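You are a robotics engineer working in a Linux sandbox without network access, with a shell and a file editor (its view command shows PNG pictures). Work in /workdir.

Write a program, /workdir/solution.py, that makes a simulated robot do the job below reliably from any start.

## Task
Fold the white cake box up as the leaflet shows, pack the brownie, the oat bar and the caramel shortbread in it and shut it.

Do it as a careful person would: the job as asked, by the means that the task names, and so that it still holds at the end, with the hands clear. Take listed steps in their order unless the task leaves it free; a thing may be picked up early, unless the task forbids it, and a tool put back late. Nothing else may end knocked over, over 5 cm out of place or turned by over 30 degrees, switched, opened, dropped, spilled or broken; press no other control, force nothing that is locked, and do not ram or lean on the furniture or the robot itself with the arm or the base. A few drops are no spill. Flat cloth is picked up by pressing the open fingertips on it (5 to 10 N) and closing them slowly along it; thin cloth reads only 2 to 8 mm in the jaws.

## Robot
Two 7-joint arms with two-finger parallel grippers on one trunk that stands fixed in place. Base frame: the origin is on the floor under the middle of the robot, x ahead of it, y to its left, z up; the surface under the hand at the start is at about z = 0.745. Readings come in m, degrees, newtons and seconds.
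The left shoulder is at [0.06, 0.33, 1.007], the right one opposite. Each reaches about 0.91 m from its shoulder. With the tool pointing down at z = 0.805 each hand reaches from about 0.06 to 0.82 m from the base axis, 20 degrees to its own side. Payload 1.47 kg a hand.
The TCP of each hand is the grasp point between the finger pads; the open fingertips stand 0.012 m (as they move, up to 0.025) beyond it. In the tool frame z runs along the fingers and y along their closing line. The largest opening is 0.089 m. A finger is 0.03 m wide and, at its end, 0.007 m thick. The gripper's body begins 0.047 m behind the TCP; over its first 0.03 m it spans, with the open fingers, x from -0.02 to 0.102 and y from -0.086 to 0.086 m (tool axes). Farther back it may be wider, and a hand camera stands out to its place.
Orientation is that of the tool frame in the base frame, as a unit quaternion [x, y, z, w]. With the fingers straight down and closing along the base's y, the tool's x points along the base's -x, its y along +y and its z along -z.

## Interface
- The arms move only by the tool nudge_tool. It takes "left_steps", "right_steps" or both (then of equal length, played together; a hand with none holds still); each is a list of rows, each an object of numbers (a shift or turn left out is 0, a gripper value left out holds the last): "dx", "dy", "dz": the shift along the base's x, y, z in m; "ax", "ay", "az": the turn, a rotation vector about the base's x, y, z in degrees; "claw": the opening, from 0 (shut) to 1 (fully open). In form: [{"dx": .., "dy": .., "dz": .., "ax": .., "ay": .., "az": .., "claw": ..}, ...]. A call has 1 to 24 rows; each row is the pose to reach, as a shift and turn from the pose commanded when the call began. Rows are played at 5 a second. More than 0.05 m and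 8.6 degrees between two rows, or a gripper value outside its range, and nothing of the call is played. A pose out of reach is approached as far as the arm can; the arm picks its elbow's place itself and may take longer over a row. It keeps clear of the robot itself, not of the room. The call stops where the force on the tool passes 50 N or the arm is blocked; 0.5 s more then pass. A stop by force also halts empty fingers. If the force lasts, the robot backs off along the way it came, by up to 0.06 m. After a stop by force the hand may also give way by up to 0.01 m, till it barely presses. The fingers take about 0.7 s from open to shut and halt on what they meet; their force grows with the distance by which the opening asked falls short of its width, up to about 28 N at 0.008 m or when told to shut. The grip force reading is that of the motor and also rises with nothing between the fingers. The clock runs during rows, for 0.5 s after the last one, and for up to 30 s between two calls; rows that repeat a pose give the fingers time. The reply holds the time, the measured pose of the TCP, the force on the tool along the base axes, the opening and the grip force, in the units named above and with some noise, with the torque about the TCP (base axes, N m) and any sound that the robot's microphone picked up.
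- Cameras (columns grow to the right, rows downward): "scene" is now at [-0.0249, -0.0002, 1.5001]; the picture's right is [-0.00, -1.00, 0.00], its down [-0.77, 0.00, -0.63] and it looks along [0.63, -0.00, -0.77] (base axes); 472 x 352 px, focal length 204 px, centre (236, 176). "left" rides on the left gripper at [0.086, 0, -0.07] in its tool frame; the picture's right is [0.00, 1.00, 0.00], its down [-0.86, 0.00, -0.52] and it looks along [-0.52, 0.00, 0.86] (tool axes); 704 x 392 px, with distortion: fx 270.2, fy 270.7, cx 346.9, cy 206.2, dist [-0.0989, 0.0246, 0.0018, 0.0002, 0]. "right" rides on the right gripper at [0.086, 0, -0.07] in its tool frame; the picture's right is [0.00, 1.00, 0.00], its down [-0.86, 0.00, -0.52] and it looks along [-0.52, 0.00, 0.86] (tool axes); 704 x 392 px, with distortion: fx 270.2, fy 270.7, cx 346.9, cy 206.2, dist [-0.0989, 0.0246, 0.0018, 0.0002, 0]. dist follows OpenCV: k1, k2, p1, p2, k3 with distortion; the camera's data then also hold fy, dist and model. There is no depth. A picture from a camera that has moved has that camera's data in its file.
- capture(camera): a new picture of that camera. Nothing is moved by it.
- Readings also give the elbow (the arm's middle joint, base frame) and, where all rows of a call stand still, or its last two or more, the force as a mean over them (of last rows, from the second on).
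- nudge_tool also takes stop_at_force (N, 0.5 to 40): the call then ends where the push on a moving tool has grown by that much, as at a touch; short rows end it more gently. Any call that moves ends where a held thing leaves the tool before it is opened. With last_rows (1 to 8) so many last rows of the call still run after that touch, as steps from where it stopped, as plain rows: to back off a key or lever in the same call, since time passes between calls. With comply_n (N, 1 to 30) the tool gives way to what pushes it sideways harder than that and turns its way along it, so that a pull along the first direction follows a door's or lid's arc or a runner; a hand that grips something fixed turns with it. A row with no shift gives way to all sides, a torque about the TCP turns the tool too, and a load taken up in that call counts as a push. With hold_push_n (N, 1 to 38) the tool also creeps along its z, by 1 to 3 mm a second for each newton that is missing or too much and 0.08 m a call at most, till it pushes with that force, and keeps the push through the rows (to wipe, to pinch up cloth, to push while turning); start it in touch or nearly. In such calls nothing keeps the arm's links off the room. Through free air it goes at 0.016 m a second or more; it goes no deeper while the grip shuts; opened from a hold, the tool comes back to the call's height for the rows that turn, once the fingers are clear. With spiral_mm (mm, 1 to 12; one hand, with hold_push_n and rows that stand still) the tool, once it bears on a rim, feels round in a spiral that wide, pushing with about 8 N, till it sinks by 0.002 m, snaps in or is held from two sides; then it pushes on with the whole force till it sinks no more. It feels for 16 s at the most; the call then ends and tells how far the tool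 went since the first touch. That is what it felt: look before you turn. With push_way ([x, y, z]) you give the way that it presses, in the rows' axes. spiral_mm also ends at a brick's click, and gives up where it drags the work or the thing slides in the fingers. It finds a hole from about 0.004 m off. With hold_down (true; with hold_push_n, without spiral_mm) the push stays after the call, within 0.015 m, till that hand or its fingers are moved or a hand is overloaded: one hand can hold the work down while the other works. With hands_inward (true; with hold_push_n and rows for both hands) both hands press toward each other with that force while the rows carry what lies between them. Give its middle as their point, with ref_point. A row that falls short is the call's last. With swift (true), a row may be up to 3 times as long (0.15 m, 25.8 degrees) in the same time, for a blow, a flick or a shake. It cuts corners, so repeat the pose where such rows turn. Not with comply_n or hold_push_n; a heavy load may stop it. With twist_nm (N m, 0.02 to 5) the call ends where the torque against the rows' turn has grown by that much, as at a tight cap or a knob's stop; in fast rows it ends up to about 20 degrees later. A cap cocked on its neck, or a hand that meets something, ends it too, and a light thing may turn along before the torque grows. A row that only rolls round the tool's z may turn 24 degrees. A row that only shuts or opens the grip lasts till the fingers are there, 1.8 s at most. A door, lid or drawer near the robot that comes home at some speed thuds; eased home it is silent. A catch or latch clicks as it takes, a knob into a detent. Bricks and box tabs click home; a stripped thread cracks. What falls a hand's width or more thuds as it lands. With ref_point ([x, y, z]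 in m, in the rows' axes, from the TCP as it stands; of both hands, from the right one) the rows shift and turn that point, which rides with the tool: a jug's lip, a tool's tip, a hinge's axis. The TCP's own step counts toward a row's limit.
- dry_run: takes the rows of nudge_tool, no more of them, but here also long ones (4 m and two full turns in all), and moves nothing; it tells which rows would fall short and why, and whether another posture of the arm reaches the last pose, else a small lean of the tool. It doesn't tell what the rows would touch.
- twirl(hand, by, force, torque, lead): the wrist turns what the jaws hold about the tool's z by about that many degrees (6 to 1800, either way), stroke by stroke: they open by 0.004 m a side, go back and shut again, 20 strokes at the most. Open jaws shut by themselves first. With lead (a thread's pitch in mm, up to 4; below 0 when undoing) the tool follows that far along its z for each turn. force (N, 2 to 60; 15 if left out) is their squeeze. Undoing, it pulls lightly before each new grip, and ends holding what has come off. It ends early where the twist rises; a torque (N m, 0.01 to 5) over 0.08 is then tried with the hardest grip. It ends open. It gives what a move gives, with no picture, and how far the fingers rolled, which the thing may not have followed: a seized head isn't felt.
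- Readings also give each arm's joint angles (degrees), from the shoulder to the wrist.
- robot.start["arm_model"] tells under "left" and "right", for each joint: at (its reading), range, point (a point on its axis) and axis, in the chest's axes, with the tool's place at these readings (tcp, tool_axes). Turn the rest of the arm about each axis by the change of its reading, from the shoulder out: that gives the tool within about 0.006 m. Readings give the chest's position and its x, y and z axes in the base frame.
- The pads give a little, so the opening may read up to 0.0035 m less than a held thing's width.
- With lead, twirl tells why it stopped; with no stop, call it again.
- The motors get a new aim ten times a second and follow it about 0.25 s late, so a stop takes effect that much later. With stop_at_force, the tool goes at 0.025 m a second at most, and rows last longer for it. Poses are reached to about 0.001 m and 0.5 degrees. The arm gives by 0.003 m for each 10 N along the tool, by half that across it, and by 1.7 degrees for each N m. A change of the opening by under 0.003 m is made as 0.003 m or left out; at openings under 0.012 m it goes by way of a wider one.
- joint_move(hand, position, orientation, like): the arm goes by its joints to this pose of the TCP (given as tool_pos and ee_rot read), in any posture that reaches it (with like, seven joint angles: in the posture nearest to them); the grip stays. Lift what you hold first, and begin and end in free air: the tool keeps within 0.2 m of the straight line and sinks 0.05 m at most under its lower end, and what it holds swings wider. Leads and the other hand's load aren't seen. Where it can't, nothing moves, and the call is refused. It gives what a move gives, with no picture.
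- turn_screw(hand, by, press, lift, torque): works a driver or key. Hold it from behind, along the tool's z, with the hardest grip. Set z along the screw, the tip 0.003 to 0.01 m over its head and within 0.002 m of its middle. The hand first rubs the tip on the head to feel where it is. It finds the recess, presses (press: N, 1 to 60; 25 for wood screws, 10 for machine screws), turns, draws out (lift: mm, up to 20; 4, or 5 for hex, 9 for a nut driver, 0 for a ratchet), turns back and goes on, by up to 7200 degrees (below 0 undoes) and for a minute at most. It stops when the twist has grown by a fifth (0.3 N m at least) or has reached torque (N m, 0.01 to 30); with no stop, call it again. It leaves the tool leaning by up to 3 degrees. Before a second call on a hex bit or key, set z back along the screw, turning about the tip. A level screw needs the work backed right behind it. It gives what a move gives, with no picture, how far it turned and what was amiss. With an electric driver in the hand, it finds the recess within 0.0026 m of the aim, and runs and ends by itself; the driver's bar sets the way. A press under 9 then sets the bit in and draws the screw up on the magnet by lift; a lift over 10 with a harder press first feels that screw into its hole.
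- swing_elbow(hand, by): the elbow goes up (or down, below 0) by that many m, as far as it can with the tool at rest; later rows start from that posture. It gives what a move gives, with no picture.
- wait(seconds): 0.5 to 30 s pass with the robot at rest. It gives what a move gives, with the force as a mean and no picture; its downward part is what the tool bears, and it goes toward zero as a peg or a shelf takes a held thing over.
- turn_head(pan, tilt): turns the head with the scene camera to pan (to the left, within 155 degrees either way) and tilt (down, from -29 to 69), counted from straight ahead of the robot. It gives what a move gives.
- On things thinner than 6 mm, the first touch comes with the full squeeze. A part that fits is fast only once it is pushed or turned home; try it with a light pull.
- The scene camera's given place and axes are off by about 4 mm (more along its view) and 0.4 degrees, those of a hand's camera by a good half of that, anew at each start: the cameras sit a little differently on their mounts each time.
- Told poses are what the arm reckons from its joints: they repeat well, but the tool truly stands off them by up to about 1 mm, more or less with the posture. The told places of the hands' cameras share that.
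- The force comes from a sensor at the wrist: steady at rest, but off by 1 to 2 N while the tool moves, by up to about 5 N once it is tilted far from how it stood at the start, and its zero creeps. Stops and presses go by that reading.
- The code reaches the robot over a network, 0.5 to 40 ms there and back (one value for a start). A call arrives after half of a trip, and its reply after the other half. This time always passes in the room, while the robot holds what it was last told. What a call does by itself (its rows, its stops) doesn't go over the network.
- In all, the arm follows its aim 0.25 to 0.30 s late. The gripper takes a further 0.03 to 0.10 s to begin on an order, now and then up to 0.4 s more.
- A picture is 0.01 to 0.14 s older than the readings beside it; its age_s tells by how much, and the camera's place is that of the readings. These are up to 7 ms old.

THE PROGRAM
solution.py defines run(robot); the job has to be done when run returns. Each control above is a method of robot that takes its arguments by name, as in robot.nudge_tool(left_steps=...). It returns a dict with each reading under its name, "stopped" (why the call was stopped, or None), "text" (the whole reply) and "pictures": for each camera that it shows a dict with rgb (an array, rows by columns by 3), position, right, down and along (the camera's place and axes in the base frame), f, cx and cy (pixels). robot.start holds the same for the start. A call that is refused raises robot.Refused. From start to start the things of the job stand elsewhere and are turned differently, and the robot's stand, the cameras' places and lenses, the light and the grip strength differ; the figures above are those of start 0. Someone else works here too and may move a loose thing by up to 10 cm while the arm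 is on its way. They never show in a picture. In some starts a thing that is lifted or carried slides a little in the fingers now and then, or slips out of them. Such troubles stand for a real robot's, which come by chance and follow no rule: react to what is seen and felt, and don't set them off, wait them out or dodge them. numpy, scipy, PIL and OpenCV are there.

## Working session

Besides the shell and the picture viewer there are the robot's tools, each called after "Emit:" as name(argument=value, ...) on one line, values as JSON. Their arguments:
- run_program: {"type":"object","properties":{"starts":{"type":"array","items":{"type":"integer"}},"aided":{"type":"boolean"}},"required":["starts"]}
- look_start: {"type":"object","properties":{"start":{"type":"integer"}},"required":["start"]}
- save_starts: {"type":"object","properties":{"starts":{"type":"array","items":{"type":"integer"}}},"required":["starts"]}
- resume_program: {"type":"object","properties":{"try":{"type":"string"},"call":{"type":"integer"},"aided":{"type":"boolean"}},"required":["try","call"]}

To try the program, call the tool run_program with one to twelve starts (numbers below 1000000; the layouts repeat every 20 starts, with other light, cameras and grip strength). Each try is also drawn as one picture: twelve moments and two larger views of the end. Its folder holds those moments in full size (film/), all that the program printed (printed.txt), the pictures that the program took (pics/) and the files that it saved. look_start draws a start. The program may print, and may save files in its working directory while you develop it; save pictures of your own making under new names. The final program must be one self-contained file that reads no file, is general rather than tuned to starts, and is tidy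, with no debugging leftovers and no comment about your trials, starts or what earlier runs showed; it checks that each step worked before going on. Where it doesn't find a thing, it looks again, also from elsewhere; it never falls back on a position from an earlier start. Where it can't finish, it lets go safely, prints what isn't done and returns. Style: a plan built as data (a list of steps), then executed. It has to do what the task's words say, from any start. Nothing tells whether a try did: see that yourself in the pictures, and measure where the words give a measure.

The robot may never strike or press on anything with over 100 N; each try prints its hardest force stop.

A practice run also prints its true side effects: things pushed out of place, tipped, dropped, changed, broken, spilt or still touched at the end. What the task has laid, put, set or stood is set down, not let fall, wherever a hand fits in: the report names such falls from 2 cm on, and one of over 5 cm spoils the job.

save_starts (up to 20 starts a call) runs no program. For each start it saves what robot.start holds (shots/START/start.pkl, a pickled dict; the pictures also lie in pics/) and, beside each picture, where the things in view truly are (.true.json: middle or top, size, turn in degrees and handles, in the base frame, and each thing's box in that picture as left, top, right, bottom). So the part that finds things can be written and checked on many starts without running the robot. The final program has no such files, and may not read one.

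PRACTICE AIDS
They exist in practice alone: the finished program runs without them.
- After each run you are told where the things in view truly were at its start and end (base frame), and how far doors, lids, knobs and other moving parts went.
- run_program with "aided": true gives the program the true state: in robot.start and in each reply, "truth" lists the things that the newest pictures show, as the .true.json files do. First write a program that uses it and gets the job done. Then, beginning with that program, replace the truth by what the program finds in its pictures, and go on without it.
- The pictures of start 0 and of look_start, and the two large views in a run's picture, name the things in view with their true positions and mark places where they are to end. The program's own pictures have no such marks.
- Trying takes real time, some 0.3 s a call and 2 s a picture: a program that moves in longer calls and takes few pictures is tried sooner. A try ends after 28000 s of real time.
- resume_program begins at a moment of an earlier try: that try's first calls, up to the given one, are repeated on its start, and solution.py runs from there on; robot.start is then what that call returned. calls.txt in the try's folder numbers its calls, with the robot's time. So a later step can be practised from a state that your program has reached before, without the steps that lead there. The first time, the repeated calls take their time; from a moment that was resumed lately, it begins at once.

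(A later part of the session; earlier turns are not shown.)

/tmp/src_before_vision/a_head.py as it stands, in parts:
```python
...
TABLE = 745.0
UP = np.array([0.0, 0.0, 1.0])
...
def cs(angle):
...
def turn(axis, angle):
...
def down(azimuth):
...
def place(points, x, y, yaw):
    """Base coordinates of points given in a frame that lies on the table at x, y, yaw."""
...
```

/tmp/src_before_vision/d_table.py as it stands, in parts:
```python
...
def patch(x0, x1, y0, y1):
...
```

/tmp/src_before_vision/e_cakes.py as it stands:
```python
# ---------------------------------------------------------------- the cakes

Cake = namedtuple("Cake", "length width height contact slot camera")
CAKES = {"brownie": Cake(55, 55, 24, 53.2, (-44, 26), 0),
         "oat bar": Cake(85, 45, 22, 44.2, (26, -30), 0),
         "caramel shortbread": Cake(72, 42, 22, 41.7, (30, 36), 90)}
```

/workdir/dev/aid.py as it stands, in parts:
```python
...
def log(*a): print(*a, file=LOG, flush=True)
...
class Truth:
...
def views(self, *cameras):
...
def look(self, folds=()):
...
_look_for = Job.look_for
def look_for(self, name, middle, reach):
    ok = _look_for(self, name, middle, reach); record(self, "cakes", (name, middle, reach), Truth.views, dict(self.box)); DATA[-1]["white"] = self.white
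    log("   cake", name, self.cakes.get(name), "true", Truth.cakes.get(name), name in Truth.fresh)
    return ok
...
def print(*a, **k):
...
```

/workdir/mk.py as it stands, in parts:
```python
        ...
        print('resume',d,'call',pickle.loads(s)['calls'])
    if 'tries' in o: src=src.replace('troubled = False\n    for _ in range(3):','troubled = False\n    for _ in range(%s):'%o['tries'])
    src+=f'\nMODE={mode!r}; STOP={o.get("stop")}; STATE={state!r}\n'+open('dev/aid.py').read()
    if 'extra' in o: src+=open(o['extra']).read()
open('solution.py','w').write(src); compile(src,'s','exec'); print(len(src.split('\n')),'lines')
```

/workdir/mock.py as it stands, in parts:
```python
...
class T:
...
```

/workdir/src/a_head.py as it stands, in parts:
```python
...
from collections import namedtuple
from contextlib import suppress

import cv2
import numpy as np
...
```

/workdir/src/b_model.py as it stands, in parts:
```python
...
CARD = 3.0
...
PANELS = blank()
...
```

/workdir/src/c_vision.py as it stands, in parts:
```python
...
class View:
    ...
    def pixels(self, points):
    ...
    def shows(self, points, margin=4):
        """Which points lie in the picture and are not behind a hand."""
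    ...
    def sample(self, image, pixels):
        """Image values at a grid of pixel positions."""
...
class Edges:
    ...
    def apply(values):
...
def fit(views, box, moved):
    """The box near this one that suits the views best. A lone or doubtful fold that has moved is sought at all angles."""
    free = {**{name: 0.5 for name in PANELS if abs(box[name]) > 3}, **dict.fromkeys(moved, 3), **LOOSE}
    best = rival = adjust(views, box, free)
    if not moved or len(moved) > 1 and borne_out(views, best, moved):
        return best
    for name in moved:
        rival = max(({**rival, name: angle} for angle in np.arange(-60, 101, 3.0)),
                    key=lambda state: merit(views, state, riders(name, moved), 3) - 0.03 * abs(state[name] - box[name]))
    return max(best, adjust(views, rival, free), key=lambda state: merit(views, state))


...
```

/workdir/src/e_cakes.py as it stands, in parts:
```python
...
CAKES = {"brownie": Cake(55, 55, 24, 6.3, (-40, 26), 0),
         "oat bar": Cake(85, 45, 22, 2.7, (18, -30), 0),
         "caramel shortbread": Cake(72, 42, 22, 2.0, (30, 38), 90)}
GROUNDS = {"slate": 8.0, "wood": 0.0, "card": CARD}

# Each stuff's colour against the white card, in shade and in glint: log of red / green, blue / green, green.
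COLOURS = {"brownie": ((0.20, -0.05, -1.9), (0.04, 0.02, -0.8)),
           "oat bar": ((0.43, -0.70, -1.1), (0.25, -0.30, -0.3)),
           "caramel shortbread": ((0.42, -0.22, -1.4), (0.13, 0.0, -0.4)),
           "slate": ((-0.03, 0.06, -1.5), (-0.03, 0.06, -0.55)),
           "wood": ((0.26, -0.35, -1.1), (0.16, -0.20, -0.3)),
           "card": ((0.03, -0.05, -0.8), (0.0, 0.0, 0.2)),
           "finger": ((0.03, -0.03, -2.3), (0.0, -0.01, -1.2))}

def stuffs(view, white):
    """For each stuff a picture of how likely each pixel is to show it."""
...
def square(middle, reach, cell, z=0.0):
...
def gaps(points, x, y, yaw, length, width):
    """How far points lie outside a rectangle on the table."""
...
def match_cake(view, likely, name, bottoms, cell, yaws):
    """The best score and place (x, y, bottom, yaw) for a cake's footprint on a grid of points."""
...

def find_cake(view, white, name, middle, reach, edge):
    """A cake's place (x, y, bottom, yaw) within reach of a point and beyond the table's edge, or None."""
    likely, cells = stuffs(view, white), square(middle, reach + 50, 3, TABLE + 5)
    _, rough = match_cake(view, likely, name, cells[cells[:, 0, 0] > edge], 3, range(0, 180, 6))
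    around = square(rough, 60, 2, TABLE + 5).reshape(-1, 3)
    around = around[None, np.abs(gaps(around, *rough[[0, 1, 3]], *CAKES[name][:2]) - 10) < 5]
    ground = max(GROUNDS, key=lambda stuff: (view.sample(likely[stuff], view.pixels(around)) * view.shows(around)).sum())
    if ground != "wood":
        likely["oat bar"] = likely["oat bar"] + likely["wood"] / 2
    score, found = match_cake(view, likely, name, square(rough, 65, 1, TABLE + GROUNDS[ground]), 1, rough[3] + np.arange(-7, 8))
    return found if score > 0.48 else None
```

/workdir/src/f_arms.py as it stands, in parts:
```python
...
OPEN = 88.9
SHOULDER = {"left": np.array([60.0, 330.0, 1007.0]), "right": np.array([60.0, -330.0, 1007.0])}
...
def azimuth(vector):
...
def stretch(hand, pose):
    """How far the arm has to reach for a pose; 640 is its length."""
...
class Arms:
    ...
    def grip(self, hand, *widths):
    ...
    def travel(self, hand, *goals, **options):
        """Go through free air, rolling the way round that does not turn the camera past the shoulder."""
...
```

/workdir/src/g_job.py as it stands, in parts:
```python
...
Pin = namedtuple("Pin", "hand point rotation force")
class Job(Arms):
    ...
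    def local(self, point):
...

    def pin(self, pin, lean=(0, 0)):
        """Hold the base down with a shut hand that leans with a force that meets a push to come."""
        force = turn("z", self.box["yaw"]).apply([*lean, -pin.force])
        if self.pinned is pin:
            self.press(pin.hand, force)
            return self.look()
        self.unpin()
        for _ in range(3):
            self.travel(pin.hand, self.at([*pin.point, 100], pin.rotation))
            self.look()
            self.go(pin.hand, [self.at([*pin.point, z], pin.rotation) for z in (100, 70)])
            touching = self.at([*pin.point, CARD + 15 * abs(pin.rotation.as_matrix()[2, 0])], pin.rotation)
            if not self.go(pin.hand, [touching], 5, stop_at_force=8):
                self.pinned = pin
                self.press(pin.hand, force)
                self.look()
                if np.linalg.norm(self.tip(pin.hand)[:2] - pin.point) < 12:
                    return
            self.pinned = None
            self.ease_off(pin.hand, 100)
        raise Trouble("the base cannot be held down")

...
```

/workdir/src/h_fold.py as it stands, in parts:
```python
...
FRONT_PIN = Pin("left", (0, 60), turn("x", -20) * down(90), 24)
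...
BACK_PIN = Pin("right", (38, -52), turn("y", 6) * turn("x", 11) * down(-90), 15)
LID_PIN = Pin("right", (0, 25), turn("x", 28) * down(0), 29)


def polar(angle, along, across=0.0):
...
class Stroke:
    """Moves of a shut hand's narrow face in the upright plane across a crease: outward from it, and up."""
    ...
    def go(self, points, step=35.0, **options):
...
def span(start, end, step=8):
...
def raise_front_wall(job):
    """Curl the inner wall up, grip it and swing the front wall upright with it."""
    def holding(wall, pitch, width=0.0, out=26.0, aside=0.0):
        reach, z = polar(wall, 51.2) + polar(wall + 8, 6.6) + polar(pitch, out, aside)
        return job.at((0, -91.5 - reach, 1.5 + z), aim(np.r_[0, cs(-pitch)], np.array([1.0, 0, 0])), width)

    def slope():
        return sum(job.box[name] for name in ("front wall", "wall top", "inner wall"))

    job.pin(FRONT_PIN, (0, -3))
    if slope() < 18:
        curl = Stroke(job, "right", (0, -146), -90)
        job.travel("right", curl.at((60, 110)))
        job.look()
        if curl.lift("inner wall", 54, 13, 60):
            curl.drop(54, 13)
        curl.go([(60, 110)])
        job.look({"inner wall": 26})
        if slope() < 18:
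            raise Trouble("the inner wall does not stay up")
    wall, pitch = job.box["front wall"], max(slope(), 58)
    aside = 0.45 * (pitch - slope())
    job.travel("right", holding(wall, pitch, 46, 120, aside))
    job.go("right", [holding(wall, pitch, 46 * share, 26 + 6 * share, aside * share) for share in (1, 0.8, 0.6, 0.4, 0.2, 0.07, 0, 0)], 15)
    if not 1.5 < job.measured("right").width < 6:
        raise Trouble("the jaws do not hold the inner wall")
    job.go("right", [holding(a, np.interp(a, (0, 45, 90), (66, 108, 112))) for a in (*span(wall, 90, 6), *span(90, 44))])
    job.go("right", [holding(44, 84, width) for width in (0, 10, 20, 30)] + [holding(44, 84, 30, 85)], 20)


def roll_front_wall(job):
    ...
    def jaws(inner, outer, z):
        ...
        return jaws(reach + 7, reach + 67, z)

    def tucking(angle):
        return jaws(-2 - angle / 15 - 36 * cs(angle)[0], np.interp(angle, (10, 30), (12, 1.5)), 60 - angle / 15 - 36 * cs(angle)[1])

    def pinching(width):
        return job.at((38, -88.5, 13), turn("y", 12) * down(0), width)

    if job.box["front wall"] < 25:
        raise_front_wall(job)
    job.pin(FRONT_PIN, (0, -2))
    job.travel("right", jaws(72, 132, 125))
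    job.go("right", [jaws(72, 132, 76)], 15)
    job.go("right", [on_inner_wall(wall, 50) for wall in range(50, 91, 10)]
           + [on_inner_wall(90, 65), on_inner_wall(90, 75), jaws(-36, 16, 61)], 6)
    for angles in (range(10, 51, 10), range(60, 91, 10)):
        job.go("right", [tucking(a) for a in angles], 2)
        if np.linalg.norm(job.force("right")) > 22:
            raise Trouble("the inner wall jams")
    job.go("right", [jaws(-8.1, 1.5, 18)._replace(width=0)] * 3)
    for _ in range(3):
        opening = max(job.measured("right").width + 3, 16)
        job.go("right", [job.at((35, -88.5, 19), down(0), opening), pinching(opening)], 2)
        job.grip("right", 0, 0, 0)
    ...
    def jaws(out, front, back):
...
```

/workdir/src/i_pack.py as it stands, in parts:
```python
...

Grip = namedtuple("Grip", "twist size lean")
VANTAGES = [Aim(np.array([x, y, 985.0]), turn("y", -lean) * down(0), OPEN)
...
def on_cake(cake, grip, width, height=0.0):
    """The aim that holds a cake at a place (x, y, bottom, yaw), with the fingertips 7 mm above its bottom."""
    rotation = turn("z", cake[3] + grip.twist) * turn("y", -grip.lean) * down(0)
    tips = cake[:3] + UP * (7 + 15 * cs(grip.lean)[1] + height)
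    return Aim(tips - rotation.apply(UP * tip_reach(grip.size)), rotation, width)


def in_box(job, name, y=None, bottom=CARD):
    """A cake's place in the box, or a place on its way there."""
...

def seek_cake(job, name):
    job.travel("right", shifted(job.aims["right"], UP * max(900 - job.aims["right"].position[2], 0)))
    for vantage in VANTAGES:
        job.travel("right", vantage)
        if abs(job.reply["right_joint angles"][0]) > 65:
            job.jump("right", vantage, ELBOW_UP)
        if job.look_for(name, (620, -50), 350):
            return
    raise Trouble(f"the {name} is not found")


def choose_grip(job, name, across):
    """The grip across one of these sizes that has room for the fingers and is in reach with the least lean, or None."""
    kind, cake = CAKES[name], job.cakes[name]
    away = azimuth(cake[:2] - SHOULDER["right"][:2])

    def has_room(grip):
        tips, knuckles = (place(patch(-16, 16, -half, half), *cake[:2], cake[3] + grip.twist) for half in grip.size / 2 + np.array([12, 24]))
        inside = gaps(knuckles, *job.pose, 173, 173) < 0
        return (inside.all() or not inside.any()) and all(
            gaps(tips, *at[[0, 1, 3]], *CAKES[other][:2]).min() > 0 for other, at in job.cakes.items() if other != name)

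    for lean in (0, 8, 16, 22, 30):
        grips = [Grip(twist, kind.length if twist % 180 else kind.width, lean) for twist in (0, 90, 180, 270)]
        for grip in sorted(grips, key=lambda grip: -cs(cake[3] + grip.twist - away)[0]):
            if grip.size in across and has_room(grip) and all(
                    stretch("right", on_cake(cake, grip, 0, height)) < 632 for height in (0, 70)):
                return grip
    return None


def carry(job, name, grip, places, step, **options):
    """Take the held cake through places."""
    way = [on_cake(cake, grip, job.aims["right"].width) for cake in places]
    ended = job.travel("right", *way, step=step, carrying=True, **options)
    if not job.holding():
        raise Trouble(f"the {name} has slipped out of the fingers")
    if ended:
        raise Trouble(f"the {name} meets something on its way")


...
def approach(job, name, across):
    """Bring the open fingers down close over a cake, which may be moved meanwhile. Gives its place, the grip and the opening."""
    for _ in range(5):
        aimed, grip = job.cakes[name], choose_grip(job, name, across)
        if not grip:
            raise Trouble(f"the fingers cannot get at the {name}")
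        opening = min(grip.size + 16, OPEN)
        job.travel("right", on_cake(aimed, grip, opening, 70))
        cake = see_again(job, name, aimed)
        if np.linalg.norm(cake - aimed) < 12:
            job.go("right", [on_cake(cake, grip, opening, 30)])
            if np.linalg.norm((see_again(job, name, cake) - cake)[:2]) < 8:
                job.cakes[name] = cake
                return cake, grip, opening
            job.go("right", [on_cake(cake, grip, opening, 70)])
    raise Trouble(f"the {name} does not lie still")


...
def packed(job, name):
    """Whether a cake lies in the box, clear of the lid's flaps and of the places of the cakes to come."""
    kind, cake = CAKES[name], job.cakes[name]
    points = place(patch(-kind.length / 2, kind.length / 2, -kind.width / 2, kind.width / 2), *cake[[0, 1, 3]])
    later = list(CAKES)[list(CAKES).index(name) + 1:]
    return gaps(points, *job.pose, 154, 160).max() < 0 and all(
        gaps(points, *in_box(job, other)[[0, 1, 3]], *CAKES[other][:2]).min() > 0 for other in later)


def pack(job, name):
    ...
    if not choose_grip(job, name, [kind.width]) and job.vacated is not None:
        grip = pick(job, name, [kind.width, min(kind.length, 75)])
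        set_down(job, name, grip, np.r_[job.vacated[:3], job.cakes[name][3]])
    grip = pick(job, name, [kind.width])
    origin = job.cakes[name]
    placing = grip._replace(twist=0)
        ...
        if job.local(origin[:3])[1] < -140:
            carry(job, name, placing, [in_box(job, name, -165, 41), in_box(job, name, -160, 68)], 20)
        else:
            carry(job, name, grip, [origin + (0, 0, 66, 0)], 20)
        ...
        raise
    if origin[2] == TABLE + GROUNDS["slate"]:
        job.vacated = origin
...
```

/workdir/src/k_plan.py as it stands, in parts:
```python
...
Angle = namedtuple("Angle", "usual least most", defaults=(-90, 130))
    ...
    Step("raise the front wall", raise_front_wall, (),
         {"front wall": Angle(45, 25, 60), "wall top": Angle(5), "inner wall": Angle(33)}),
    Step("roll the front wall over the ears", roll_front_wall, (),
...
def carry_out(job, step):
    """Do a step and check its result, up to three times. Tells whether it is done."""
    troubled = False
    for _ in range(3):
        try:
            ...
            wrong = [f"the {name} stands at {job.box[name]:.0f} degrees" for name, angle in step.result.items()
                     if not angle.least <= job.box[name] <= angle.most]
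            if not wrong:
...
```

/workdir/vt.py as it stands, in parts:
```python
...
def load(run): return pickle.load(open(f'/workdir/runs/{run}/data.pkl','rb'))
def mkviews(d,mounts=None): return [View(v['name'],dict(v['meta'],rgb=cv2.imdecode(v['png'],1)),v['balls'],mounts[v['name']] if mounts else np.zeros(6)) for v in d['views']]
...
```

```bash
cd /workdir; python3 - <<'E'
p='src/h_fold.py'; s=open(p).read()
s=s.replace('''    job.pin(FRONT_PIN, (0, -3))
    if slope() < 18:
        curl = Stroke(job, "right", (0, -146), -90)
        job.travel''','''    curl = Stroke(job, "right", (0, -146), -90)
    job.pin(FRONT_PIN, (0, -3))
    if slope() < 18:
        job.travel''')
s=s.replace("(1, 0.8, 0.6, 0.4, 0.2, 0.07, 0, 0)], 15)","(1, 0.8, 0.6, 0.4, 0.2, 0, 0, 0)], 15)")
s=s.replace('''np.interp(a, (0, 45, 90), (66, 108, 112))) for a in (*span(wall, 90, 6), *span(90, 44))])
    job.go("right", [holding(44, 84, width) for width in (0, 10, 20, 30)] + [holding(44, 84, 30, 85)], 20)
''','''np.interp(a, (0, 45, 95), (66, 110, 116))) for a in (*span(wall, 95, 6), *span(95, 44))])
    job.go("right", [holding(44, 82, width) for width in (0, 10, 20, 30)] + [holding(44, 82, 30, 85)], 20)
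    job.travel("right", curl.at((0, 130)))
''')
s=s.replace('''    if job.box["front wall"] < 25:
        raise_front_wall(job)
    job.pin(FRONT_PIN, (0, -2))
    job.travel("right", jaws(72, 132, 125))
    job.go("right", [jaws(72, 132, 76)], 15)
''','''    if job.box["front wall"] < 25:
        raise_front_wall(job)
        job.look(RAISED)
    job.pin(FRONT_PIN, (0, -2))
    reach, z = sum(map(polar, np.cumsum([job.box[name] for name in RAISED]), (51.2, 6.6, 51))) + (24, -16)
    job.travel("right", jaws(reach, reach + 60, 125))
    job.go("right", [jaws(reach, reach + 60, z)], 15)
''')
s=s.replace('''        return sum(job.box[name] for name in ("front wall", "wall top", "inner wall"))''','''        return sum(job.box[name] for name in RAISED)''')
s=s.replace('''LID_PIN = Pin("right", (0, 25), turn("x", 28) * down(0), 29)
''','''LID_PIN = Pin("right", (0, 25), turn("x", 28) * down(0), 29)
RAISED = {"front wall": 43, "wall top": 3, "inner wall": 29}
''')
open(p,'w').write(s)

p='src/k_plan.py'; s=open(p).read()
s=s.replace('''{"front wall": Angle(45, 25, 60), "wall top": Angle(5), "inner wall": Angle(33)}''','''{"front wall": Angle(43, 32, 60), "wall top": Angle(3), "inner wall": Angle(29)}''')
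s=s.replace('''    """Do a step and check its result, up to three times. Tells whether it is done."""
    troubled = False
    for _ in range(3):''','''    """Do a step and check its result, up to three times and less strictly each time. Tells whether it is done."""
    troubled = False
    for slack in (0, 2, 4):''')
s=s.replace("if not angle.least <= job.box[name] <= angle.most]","if not angle.least - slack <= job.box[name] <= angle.most + slack]")
open(p,'w').write(s)

p='src/c_vision.py'; s=open(p).read()
s=s.replace('''    for name in moved:
        rival =''','''    for name in [name for name in moved if np.ptp(PANELS[name].outline, axis=0).min() > 10]:
        rival =''')
open(p,'w').write(s)

p='src/e_cakes.py'; s=open(p).read()
s=s.replace('''GROUNDS = {"slate": 8.0, "wood": 0.0, "card": CARD}
''','''SLATE = 8.0
''')
a=s.index('def find_cake')
s=s[:a]+'''def find_cake(view, likely, name, middle, reach, edge):
    """A cake's place (x, y, bottom, yaw) within reach of a point and beyond the table's edge, or None."""
    cells = square(middle, reach + 50, 3, TABLE + 5)
    _, rough = match_cake(view, likely, name, cells[cells[:, 0, 0] > edge], 3, range(0, 180, 6))
    around = square(rough, 60, 2, TABLE + 5).reshape(-1, 3)
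    around = around[None, np.abs(gaps(around, *rough[[0, 1, 3]], *CAKES[name][:2]) - 10) < 5]
    slate, wood, card = ((view.sample(likely[stuff], view.pixels(around)) * view.shows(around)).sum() for stuff in ("slate", "wood", "card"))
    if wood < slate + card:
        likely = {**likely, "oat bar": likely["oat bar"] + likely["wood"] / 2}
    bottom = TABLE + (CARD if card > slate + wood else np.interp(slate / (slate + wood + 1e-9), (0.1, 0.45), (CARD, SLATE)))
    score, found = match_cake(view, likely, name, square(rough, 65, 1, bottom), 1, rough[3] + np.arange(-7, 8))
    return found if score > 0.48 else None


'''
open(p,'w').write(s)

p='src/g_job.py'; s=open(p).read()
a=s.index('    def look_for('); b=s.index('    def pin(')
s=s[:a]+'''    def look_for(self, name, middle, reach, others=()):
        """Seek a cake, and others beside it, round a point with the right hand's camera. Tells whether it is found."""
        view, = self.views("right")
        likely = stuffs(view, self.white)
        for sought in (name, *others):
            self.cakes.pop(sought, None)
            found = find_cake(view, likely, sought, middle, reach, self.table.edge)
            if found is not None and all(np.linalg.norm((found - self.cakes[other])[:2]) > 25 for other in self.cakes.keys() & {name}):
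                self.cakes[sought] = found
        return name in self.cakes

'''+s[b:]
open(p,'w').write(s)

p='src/i_pack.py'; s=open(p).read()
s=s.replace('Grip = namedtuple("Grip", "twist size lean")','Grip = namedtuple("Grip", "size play shift lean twist")')
s=s.replace('''    rotation = turn("z", cake[3] + grip.twist) * turn("y", -grip.lean) * down(0)
    tips = cake[:3] + UP * (7 + 15 * cs(grip.lean)[1] + height)
''','''    heading = turn("z", cake[3] + grip.twist)
    rotation = heading * turn("y", -grip.lean) * down(0)
    tips = cake[:3] + heading.apply([grip.shift, 0, 7 + 15 * cs(grip.lean)[1] + height])
''')
s=s.replace('''def seek_cake(job, name):''','''def later(name):
    return list(CAKES)[list(CAKES).index(name) + 1:]


def clearance(job, name, points):
    """How far each point lies from the nearest other cake."""
    return np.min([np.full(len(points), 500.0)] + [gaps(points, *at[[0, 1, 3]], *CAKES[other][:2])
                                                   for other, at in job.cakes.items() if other != name], axis=0)


def seek_cake(job, name):''')
s=s.replace("job.look_for(name, (620, -50), 350)","job.look_for(name, (620, -50), 350, later(name))")
a=s.index('def choose_grip'); b=s.index('def carry(')
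s=s[:a]+'''def choose_grip(job, name, across):
    """The roomiest, most central and most upright grip across one of these sizes that fits and is in reach, or None."""
    kind, cake = CAKES[name], job.cakes[name]
    away = azimuth(cake[:2] - SHOULDER["right"][:2])

    def usable(grip):
        tips, knuckles = (place(patch(grip.shift - 16, grip.shift + 16, -half, half), *cake[:2], cake[3] + grip.twist)
                          for half in grip.size / 2 + grip.play + np.array([9, 16]))
        inside = gaps(knuckles, *job.pose, 173, 173) < 0
        return (grip.size in across and (inside.all() or not inside.any()) and clearance(job, name, tips).min() > 0
                and all(stretch("right", on_cake(cake, grip, 0, height)) < 632 for height in (0, 70)))

    twists = sorted((0, 90, 180, 270), key=lambda twist: -cs(cake[3] + twist - away)[0])
    return next(filter(usable, (Grip(kind.length if twist % 180 else kind.width, play, shift, lean, twist) for play, shift, lean, twist
                                in product((8, 4.5), (0, 12, -12), (0, 8, 16, 22, 30), twists))), None)


def detour(job, name, grip, start, goal):
    """The place by way of which a cake is best carried so that it does not pass over the others."""
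    def cost(via):
        legs = [(np.linspace(a[:3], b[:3], 20), np.linalg.norm((a - b)[:2])) for a, b in ((start, via), (via, goal))]
        return sum(length * (1 + np.maximum(60 - clearance(job, name, points), 0).mean() / 4) for points, length in legs)

    vias = [start + (*far * cs(way), 0, 0) for far in (50, 100, 150) for way in range(0, 360, 20)]
    return min([start] + [via for via in vias if via[0] > job.table.edge + 70 and job.local(via[:3])[1] < -165
                          and stretch("right", on_cake(via, grip, 0)) < 632], key=cost)


'''+s[b:]
s=s.replace("opening = min(grip.size + 16, OPEN)","opening = min(grip.size + 2 * grip.play, OPEN)")
s=s.replace('''    later = list(CAKES)[list(CAKES).index(name) + 1:]
    return gaps''','''    return gaps''').replace("for other in later)","for other in later(name))")
s=s.replace('''            carry(job, name, placing, [in_box(job, name, -165, 41), in_box(job, name, -160, 68)], 20)
''','''            gate = in_box(job, name, -165, 41)
            carry(job, name, grip, [detour(job, name, grip, origin + (0, 0, 33, 0), gate)], 20)
            carry(job, name, placing, [gate, in_box(job, name, -160, 68)], 20)
''')
s=s.replace('''TABLE + GROUNDS["slate"]''','''TABLE + SLATE''')
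open(p,'w').write(s)
p='src/a_head.py'; s=open(p).read()
s=s.replace("from contextlib import suppress\n","from contextlib import suppress\nfrom itertools import product\n")
open(p,'w').write(s)
p='dev/aid.py'; s=open(p).read()
s=s.replace('''def look_for(self, name, middle, reach):
    ok = _look_for(self, name, middle, reach);''','''def look_for(self, name, middle, reach, others=()):
    ok = _look_for(self, name, middle, reach, others);''')
s=s.replace('''name in Truth.fresh)''','''name in Truth.fresh, *[f"| {self.cakes[o] - Truth.cakes[o][:4] if o in self.cakes else None}" for o in others])''')
open(p,'w').write(s)
p='mk.py'; s=open(p).read()
s=s.replace("""src.replace('troubled = False\\n    for _ in range(3):','troubled = False\\n    for _ in range(%s):'%o['tries'])""","""src.replace('for slack in (0, 2, 4):','for slack in (0, 2, 4)[:%s]:'%o['tries'])""")
open(p,'w').write(s)
E
grep -n "GROUNDS\|look_for" src/*.py mock.py; cat > t6.py <<'E'
from vt import *
def one(r):
    out=[]
    for d in load(r):
        if d['kind']!='cakes' or 'white' not in d: continue
        v,=mkviews(d,d['mounts']); name,mid,reach=d['args']; L=stuffs(v,d['white'])
        names=[name]+(later(name) if reach>300 else [])
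        for n in names:
            f=find_cake(v,L,n,mid,reach,280); T=d['cakes'][n]
            if f is None: out.append((r,n,reach,None)); continue
            e=f-T[:4]; p=90 if n=='brownie' else 180; e[3]=(e[3]+p/2)%p-p/2
            out.append((r,n,reach,e))
    return out
if __name__=='__main__':
    from multiprocessing import Pool
    cv2.setNumThreads(1)
    rs=[p.split('/')[-1] for a in sys.argv[1:] for p in sorted(glob.glob(f'runs/{a}*'))]
    E=[]
    for o in Pool(2).imap(one,rs):
        for r,n,reach,e in o:
            if e is None or np.abs(e).max()>4.1: print(r,n,reach,e,flush=True)
            if e is not None: E.append(e)
    print(len(E),np.sqrt(np.mean(np.square(E),0)))
E
timeout 570 python3 t6.py 067 066 065
```

```text
src/g_job.py:61:    def look_for(self, name, middle, reach, others=()):
src/i_pack.py:39:        if job.look_for(name, (620, -50), 350, later(name)):
src/i_pack.py:84:    if not job.look_for(name, cake, 110):
src/i_pack.py:132:    if not job.look_for(name, cake, 60):
mock.py:40:Job.look_for=lf
067_start64 brownie 350 None
067_start70 brownie 350 None
067_start70 brownie 350 [-539.  174.   -5.   -1.]
067_start70 oat bar 350 None
067_start70 caramel shortbread 350 None
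067_start70 brownie 350 [-526.  421.   -5.    4.]
067_start70 oat bar 350 [-44. 116.  -5. -87.]
067_start70 oat bar 350 [ 0. -1. -5.  0.]
067_start70 oat bar 110 [ 0.  -1.  -4.9 -1. ]
067_start70 oat bar 110 [ 0. -2. -5. -1.]
067_start70 oat bar 350 [ 0.   0.  -4.3  0. ]
067_start70 oat bar 110 [ 0.  -1.  -4.4  0. ]
067_start70 oat bar 110 [ 0. -2. -5. -1.]
066_start64 brownie 350 None
066_start67 brownie 350 None
066_start71 caramel shortbread 350 None
066_start71 caramel shortbread 350 None
066_start71 caramel shortbread 350 None
066_start72 brownie 350 None
066_start79 caramel shortbread 350 None
066_start79 caramel shortbread 350 None
066_start79 caramel shortbread 350 None
065_start62 caramel shortbread 350 None
065_start65 caramel shortbread 350 None
065_start65 caramel shortbread 350 None
065_start65 caramel shortbread 350 None
065_start66 oat bar 350 [-1.   0.   6.7  1. ]
065_start66 oat bar 110 [ 0.  -1.   7.5  0. ]
065_start66 caramel shortbread 350 [ 0.  -1.   6.5  0. ]
065_start66 caramel shortbread 110 [-1.   0.   6.6  2. ]
065_start67 brownie 350 None
065_start67 brownie 350 None
065_start67 brownie 350 None
065_start67 brownie 350 None
065_start67 brownie 350 None
065_start68 brownie 350 None
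065_start68 caramel shortbread 350 None
065_start68 caramel shortbread 350 None
065_start68 caramel shortbread 350 None
286 [44.6 27.8  1.2  5.2]
```

```bash
cd /workdir; cat > t7.py <<'E'
from vt import *
ims=[]
for r,pick in (('067_start70',lambda d:d['args'][0]=='oat bar' and d['cakes']['oat bar'][3]<70),('065_start66',lambda d:d['cakes'][d['args'][0]][2]<747)):
    ds=[d for d in load(r) if d['kind']=='cakes' and pick(d)]
    for d in (ds[1],ds[-1]):
        v,=mkviews(d,d['mounts']); L=stuffs(v,d['white']); T=d['cakes'][d['args'][0]]; print(r,d['args'][0],T)
        a=v.rgb[...,::-1].astype(np.uint8); b=(np.dstack([L['slate'],L['wood'],L['oat bar']])*255).astype(np.uint8)
        ims.append(np.hstack([a,b]))
cv2.imwrite('view/a.png',np.vstack(ims))
E
python3 t7.py
```

```text
067_start70 oat bar [ 712. -287.  753.   67.    0.]
067_start70 oat bar [ 712. -287.  753.   67.    0.]
065_start66 oat bar [ 670. -161.  745.  -56.    8.]
065_start66 caramel shortbread [ 611. -180.  745.  -30.   10.]
```

View /workdir/view/a.png

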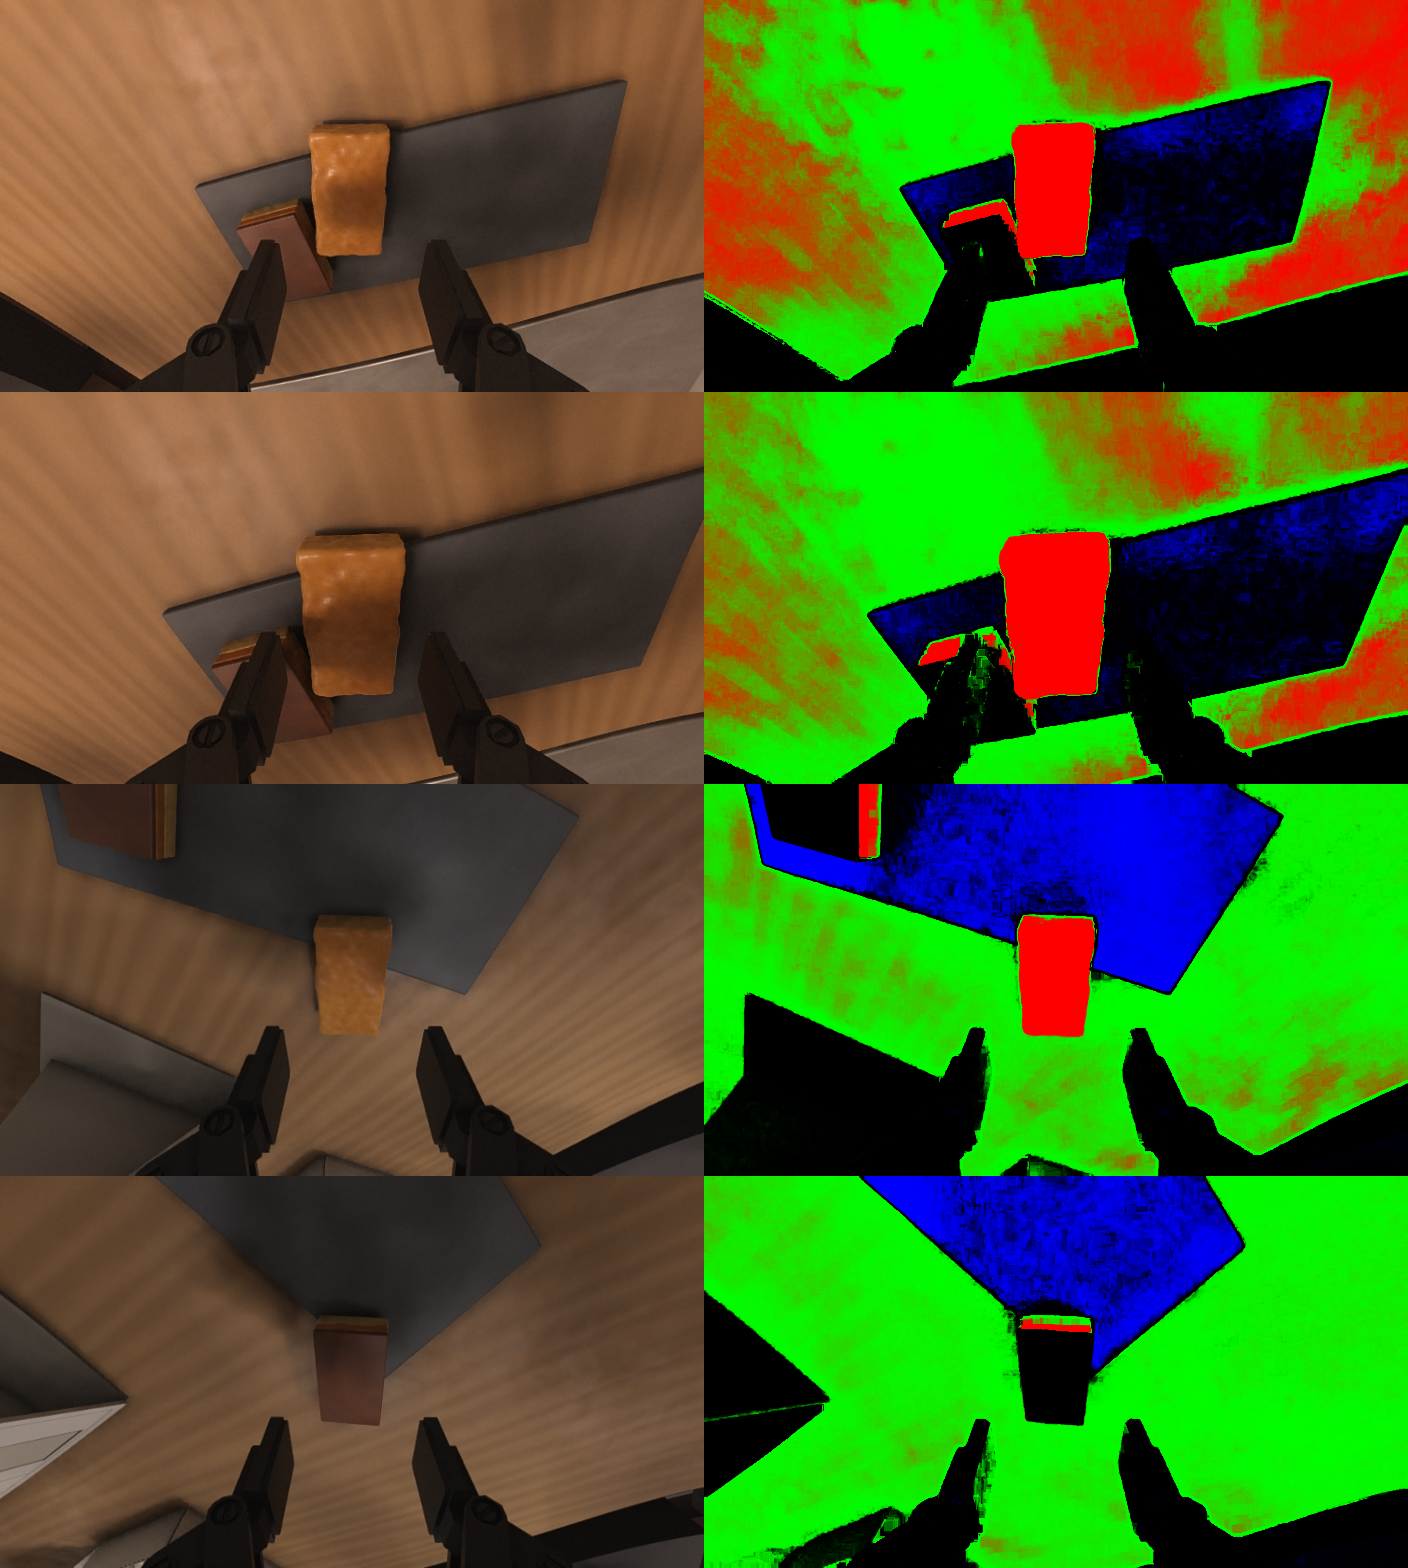

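```bash
cd /workdir; cat > t8.py <<'E'
from vt import *
np.set_printoptions(precision=2)
for r in [p.split('/')[-1] for a in ('065','066','067') for p in sorted(glob.glob(f'runs/{a}*'))]:
    ds=[d for d in load(r) if d['kind']=='cakes' and d['args'][0]=='oat bar' and d['args'][2]==110]
    if not ds: continue
    d=ds[0]; v,=mkviews(d,d['mounts']); L=stuffs(v,d['white']); T=d['cakes']['oat bar']
    matt = cv2.morphologyEx(cv2.GaussianBlur(v.rgb, (0, 0), 0.7), cv2.MORPH_OPEN, np.ones((7, 7)))
    R,G,B=cv2.split(np.log((matt+3)/(d['white']+3))); C=np.dstack([R-G,B-G,G])
    P=place(patch(-35,35,-16,16)+UP*30,*T[[0,1,3]]); o=v.sample(C,v.pixels(P)[None])[0]
    m=np.zeros(C.shape[:2],np.uint8); cv2.fillConvexPoly(m,cv2.convexHull(v.pixels(np.vstack([place(patch(-50,50,-30,30)+UP*z,*T[[0,1,3]]) for z in (8,30)])).astype(np.int32)),1)
    w=C[(L['wood']+L['oat bar']>.5)&(m==0)]
    q=lambda a:np.percentile(a,[5,50,95])
    print(r[1:3],r[-2:],'oat rg',q(o[:,0]),'bg',q(o[:,1]),'wood rg',q(w[:,0]),'bg',q(w[:,1]),'%.2f'%(L['oat bar'][m==0]>.5).mean())
E
python3 t8.py
```

```text
65 61 oat rg [0.27 0.33 0.41] bg [-0.54 -0.4  -0.25] wood rg [0.19 0.23 0.27] bg [-0.34 -0.3  -0.23] 0.09
65 62 oat rg [0.26 0.33 0.39] bg [-0.56 -0.43 -0.27] wood rg [0.19 0.22 0.26] bg [-0.34 -0.3  -0.24] 0.02
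65 63 oat rg [0.37 0.43 0.47] bg [-0.72 -0.64 -0.52] wood rg [0.19 0.24 0.28] bg [-0.37 -0.31 -0.21] 0.06
65 65 oat rg [0.35 0.39 0.44] bg [-0.58 -0.49 -0.42] wood rg [0.2  0.23 0.27] bg [-0.33 -0.28 -0.23] 0.03
65 66 oat rg [0.38 0.41 0.46] bg [-0.7  -0.65 -0.53] wood rg [0.21 0.24 0.28] bg [-0.36 -0.29 -0.23] 0.00
65 68 oat rg [0.32 0.38 0.44] bg [-0.67 -0.57 -0.45] wood rg [0.19 0.22 0.28] bg [-0.39 -0.31 -0.24] 0.21
66 64 oat rg [0.27 0.32 0.37] bg [-0.56 -0.44 -0.31] wood rg [0.17 0.22 0.27] bg [-0.33 -0.29 -0.19] 0.04
66 67 oat rg [0.3  0.33 0.41] bg [-0.55 -0.44 -0.3 ] wood rg [0.18 0.21 0.27] bg [-0.34 -0.27 -0.22] 0.00
66 69 oat rg [0.37 0.41 0.45] bg [-0.76 -0.65 -0.55] wood rg [0.17 0.21 0.26] bg [-0.35 -0.28 -0.18] 0.11
66 71 oat rg [0.34 0.4  0.46] bg [-0.7  -0.61 -0.48] wood rg [0.18 0.21 0.27] bg [-0.35 -0.28 -0.21] 0.00
66 72 oat rg [0.3  0.34 0.41] bg [-0.54 -0.46 -0.35] wood rg [0.19 0.22 0.27] bg [-0.33 -0.29 -0.21] 0.01
66 75 oat rg [0.34 0.41 0.47] bg [-0.69 -0.58 -0.47] wood rg [0.2  0.23 0.3 ] bg [-0.38 -0.3  -0.23] 0.01
66 76 oat rg [0.25 0.32 0.38] bg [-0.47 -0.37 -0.22] wood rg [0.2  0.25 0.29] bg [-0.37 -0.32 -0.24] 0.08
66 77 oat rg [0.27 0.35 0.41] bg [-0.6  -0.48 -0.28] wood rg [0.2  0.24 0.27] bg [-0.36 -0.31 -0.25] 0.23
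66 78 oat rg [0.33 0.37 0.42] bg [-0.59 -0.5  -0.36] wood rg [0.21 0.24 0.29] bg [-0.36 -0.3  -0.25] 0.19
66 79 oat rg [0.33 0.36 0.42] bg [-0.6  -0.51 -0.4 ] wood rg [0.21 0.23 0.27] bg [-0.34 -0.29 -0.24] 0.09
67 64 oat rg [0.28 0.33 0.39] bg [-0.56 -0.45 -0.33] wood rg [0.17 0.22 0.27] bg [-0.34 -0.29 -0.18] 0.01
67 69 oat rg [0.37 0.41 0.46] bg [-0.76 -0.65 -0.56] wood rg [0.18 0.21 0.27] bg [-0.35 -0.28 -0.18] 0.08
67 70 oat rg [0.38 0.44 0.49] bg [-0.8  -0.74 -0.65] wood rg [0.18 0.25 0.29] bg [-0.41 -0.33 -0.21] 0.20
```

```bash
cd /workdir; python3 - <<'E'
p='src/e_cakes.py'; s=open(p).read()
s=s.replace('(0.25, -0.30, -0.3))','(0.28, -0.35, -0.3))').replace('"wood": ((0.26, -0.35, -1.1), (0.16, -0.20, -0.3))','"wood": ((0.27, -0.36, -1.1), (0.17, -0.22, -0.1))')
s=s.replace('''    slate, wood, card = ((view.sample(likely[stuff], view.pixels(around)) * view.shows(around)).sum() for stuff in ("slate", "wood", "card"))
''','''    slate, wood, card = ((view.sample(ground, view.pixels(around)) * view.shows(around)).sum()
                         for ground in (likely["slate"] + likely["black"], likely["wood"], likely["card"]))
''').replace('"finger": ((','"black": ((')
open(p,'w').write(s)
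p='t6.py'; s=open(p).read()
s=s.replace("reach,280)","reach,EDGE)").replace("    out=[]\n","    out=[]; EDGE=pickle.loads(pickle.load(open(f'runs/{r}/states.pkl','rb'))[2])['table']['edge']\n")
s=s.replace("if f is None: out.append((r,n,reach,None)); continue","if f is None:\n                if v.shows(T[None,:3]+UP*20,25)[0]: out.append((r,n,reach,None))\n                continue")
open(p,'w').write(s)
E
timeout 570 python3 t6.py 067 066 065; python3 t8.py | cut -c1-6,108-
```

```text
066_start76 oat bar 110 [5. 0. 3. 0.]
065_start62 caramel shortbread 350 None
065_start66 oat bar 350 [-1.   0.   7.5  1. ]
065_start66 oat bar 110 [-1.  0.  8.  1.]
065_start66 caramel shortbread 350 [0.  0.  6.7 1. ]
065_start66 caramel shortbread 110 [ 1. -1.  8.  3.]
065_start67 brownie 350 None
065_start67 brownie 350 None
065_start68 brownie 350 None
282 [1.4 1.2 0.9 0.9]
65 61 
65 62 
65 63 
65 65 
65 66 
65 68 
66 64 
66 67 
66 69 
66 71 
66 72 
66 75 
66 76 
66 77 
66 78 
66 79 
67 64 
67 69 
67 70 
```

```bash
cd /workdir; sed -i 's/def lf(self, *name, *middle, *reach)/def lf(self,name,middle,reach,others=())/; s/def lf(\([a-z]*\),name,middle,reach)/def lf(\1,name,middle,reach,others=())/' mock.py; grep -n "def lf" mock.py; python3 mk.py vision && timeout 500 python3 mock.py 480 150 2>&1 | grep -v "held down" | tail -20 | cut -c1-90
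```

```text
37:def lf(s,n,mid,reach):
1594 lines
roll the front wall over the ears        t= 494 low= -17 stretch= 357 gap= 124
slide the box to the packing place       t= 494 low= 999 stretch=   0 gap= 999
fold the near back ear in                t= 578 low=   1 stretch= 548 gap= 112
fold the far back ear in                 t= 650 low=   1 stretch= 548 gap= 112
lift the lid                             t= 738 low= -73 stretch= 523 gap= 186
raise the back wall                      t= 825 low= -76 stretch= 496 gap= 269
fold the far wing                        t= 911 low= -71 stretch= 496 gap= 270
fold the near wing                       t= 998 low= -76 stretch= 496 gap= 270
fold the tuck                            t=1085 low= -74 stretch= 496 gap= 270
Traceback (most recent call last):
  File "/workdir/mock.py", line 44, in <module>
    try: st.action(job,*st.arguments)
         ~~~~~~~~~^^^^^^^^^^^^^^^^^^^
  File "/workdir/src/i_pack.py", line 147, in pack
    seek_cake(job, name)
    ~~~~~~~~~^^^^^^^^^^^
  File "/workdir/src/i_pack.py", line 39, in seek_cake
    if job.look_for(name, (620, -50), 350, later(name)):
       ~~~~~~~~~~~~^^^^^^^^^^^^^^^^^^^^^^^^^^^^^^^^^^^^
TypeError: lf() takes 4 positional arguments but 5 were given
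```

```bash
cd /workdir; sed -i 's/def lf(s,n,mid,reach):/def lf(s,n,mid,reach,others=()):/' mock.py; sed -n 33,41p mock.py; timeout 500 python3 mock.py 480 150 2>&1 | grep -v "held down" | tail -9 | cut -c1-90
```

```text
    def way(s,a,b): return np.linspace(a,b,22)
Table=T
Job.look=lambda s,*a,**k:None; Job.find_blank=lambda s,v:s.box.update(zip(POSE,P))
TRUE={'brownie':np.array([831,-340,753,86.]),'oat bar':np.array([742,-217,753,-77.]),'caramel shortbread':np.array([828,-193,753,-72.])}
def lf(s,n,mid,reach,others=()):
    if reach==60: TRUE[n]=np.array(mid); print('    set',n,mid.round())
    s.cakes[n]=TRUE[n].copy(); return True
Job.look_for=lf
m=M(); job=Job(m)
    set brownie [440. 176. 748.   0.]
pack the brownie                         t=1161 low=  28 stretch= 627 gap= 225
    set oat bar [498. 120. 748.   0.]
pack the oat bar                         t=1263 low=  80 stretch= 622 gap= 212
    set caramel shortbread [ 742. -217.  753.  -72.]
    set caramel shortbread [510. 188. 748.  90.]
pack the caramel shortbread              t=1351 low=  73 stretch= 622 gap= 198
   trouble the tuck does not go in
shut the lid                             t=1411 low=  29 stretch= 602 gap= 136
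```

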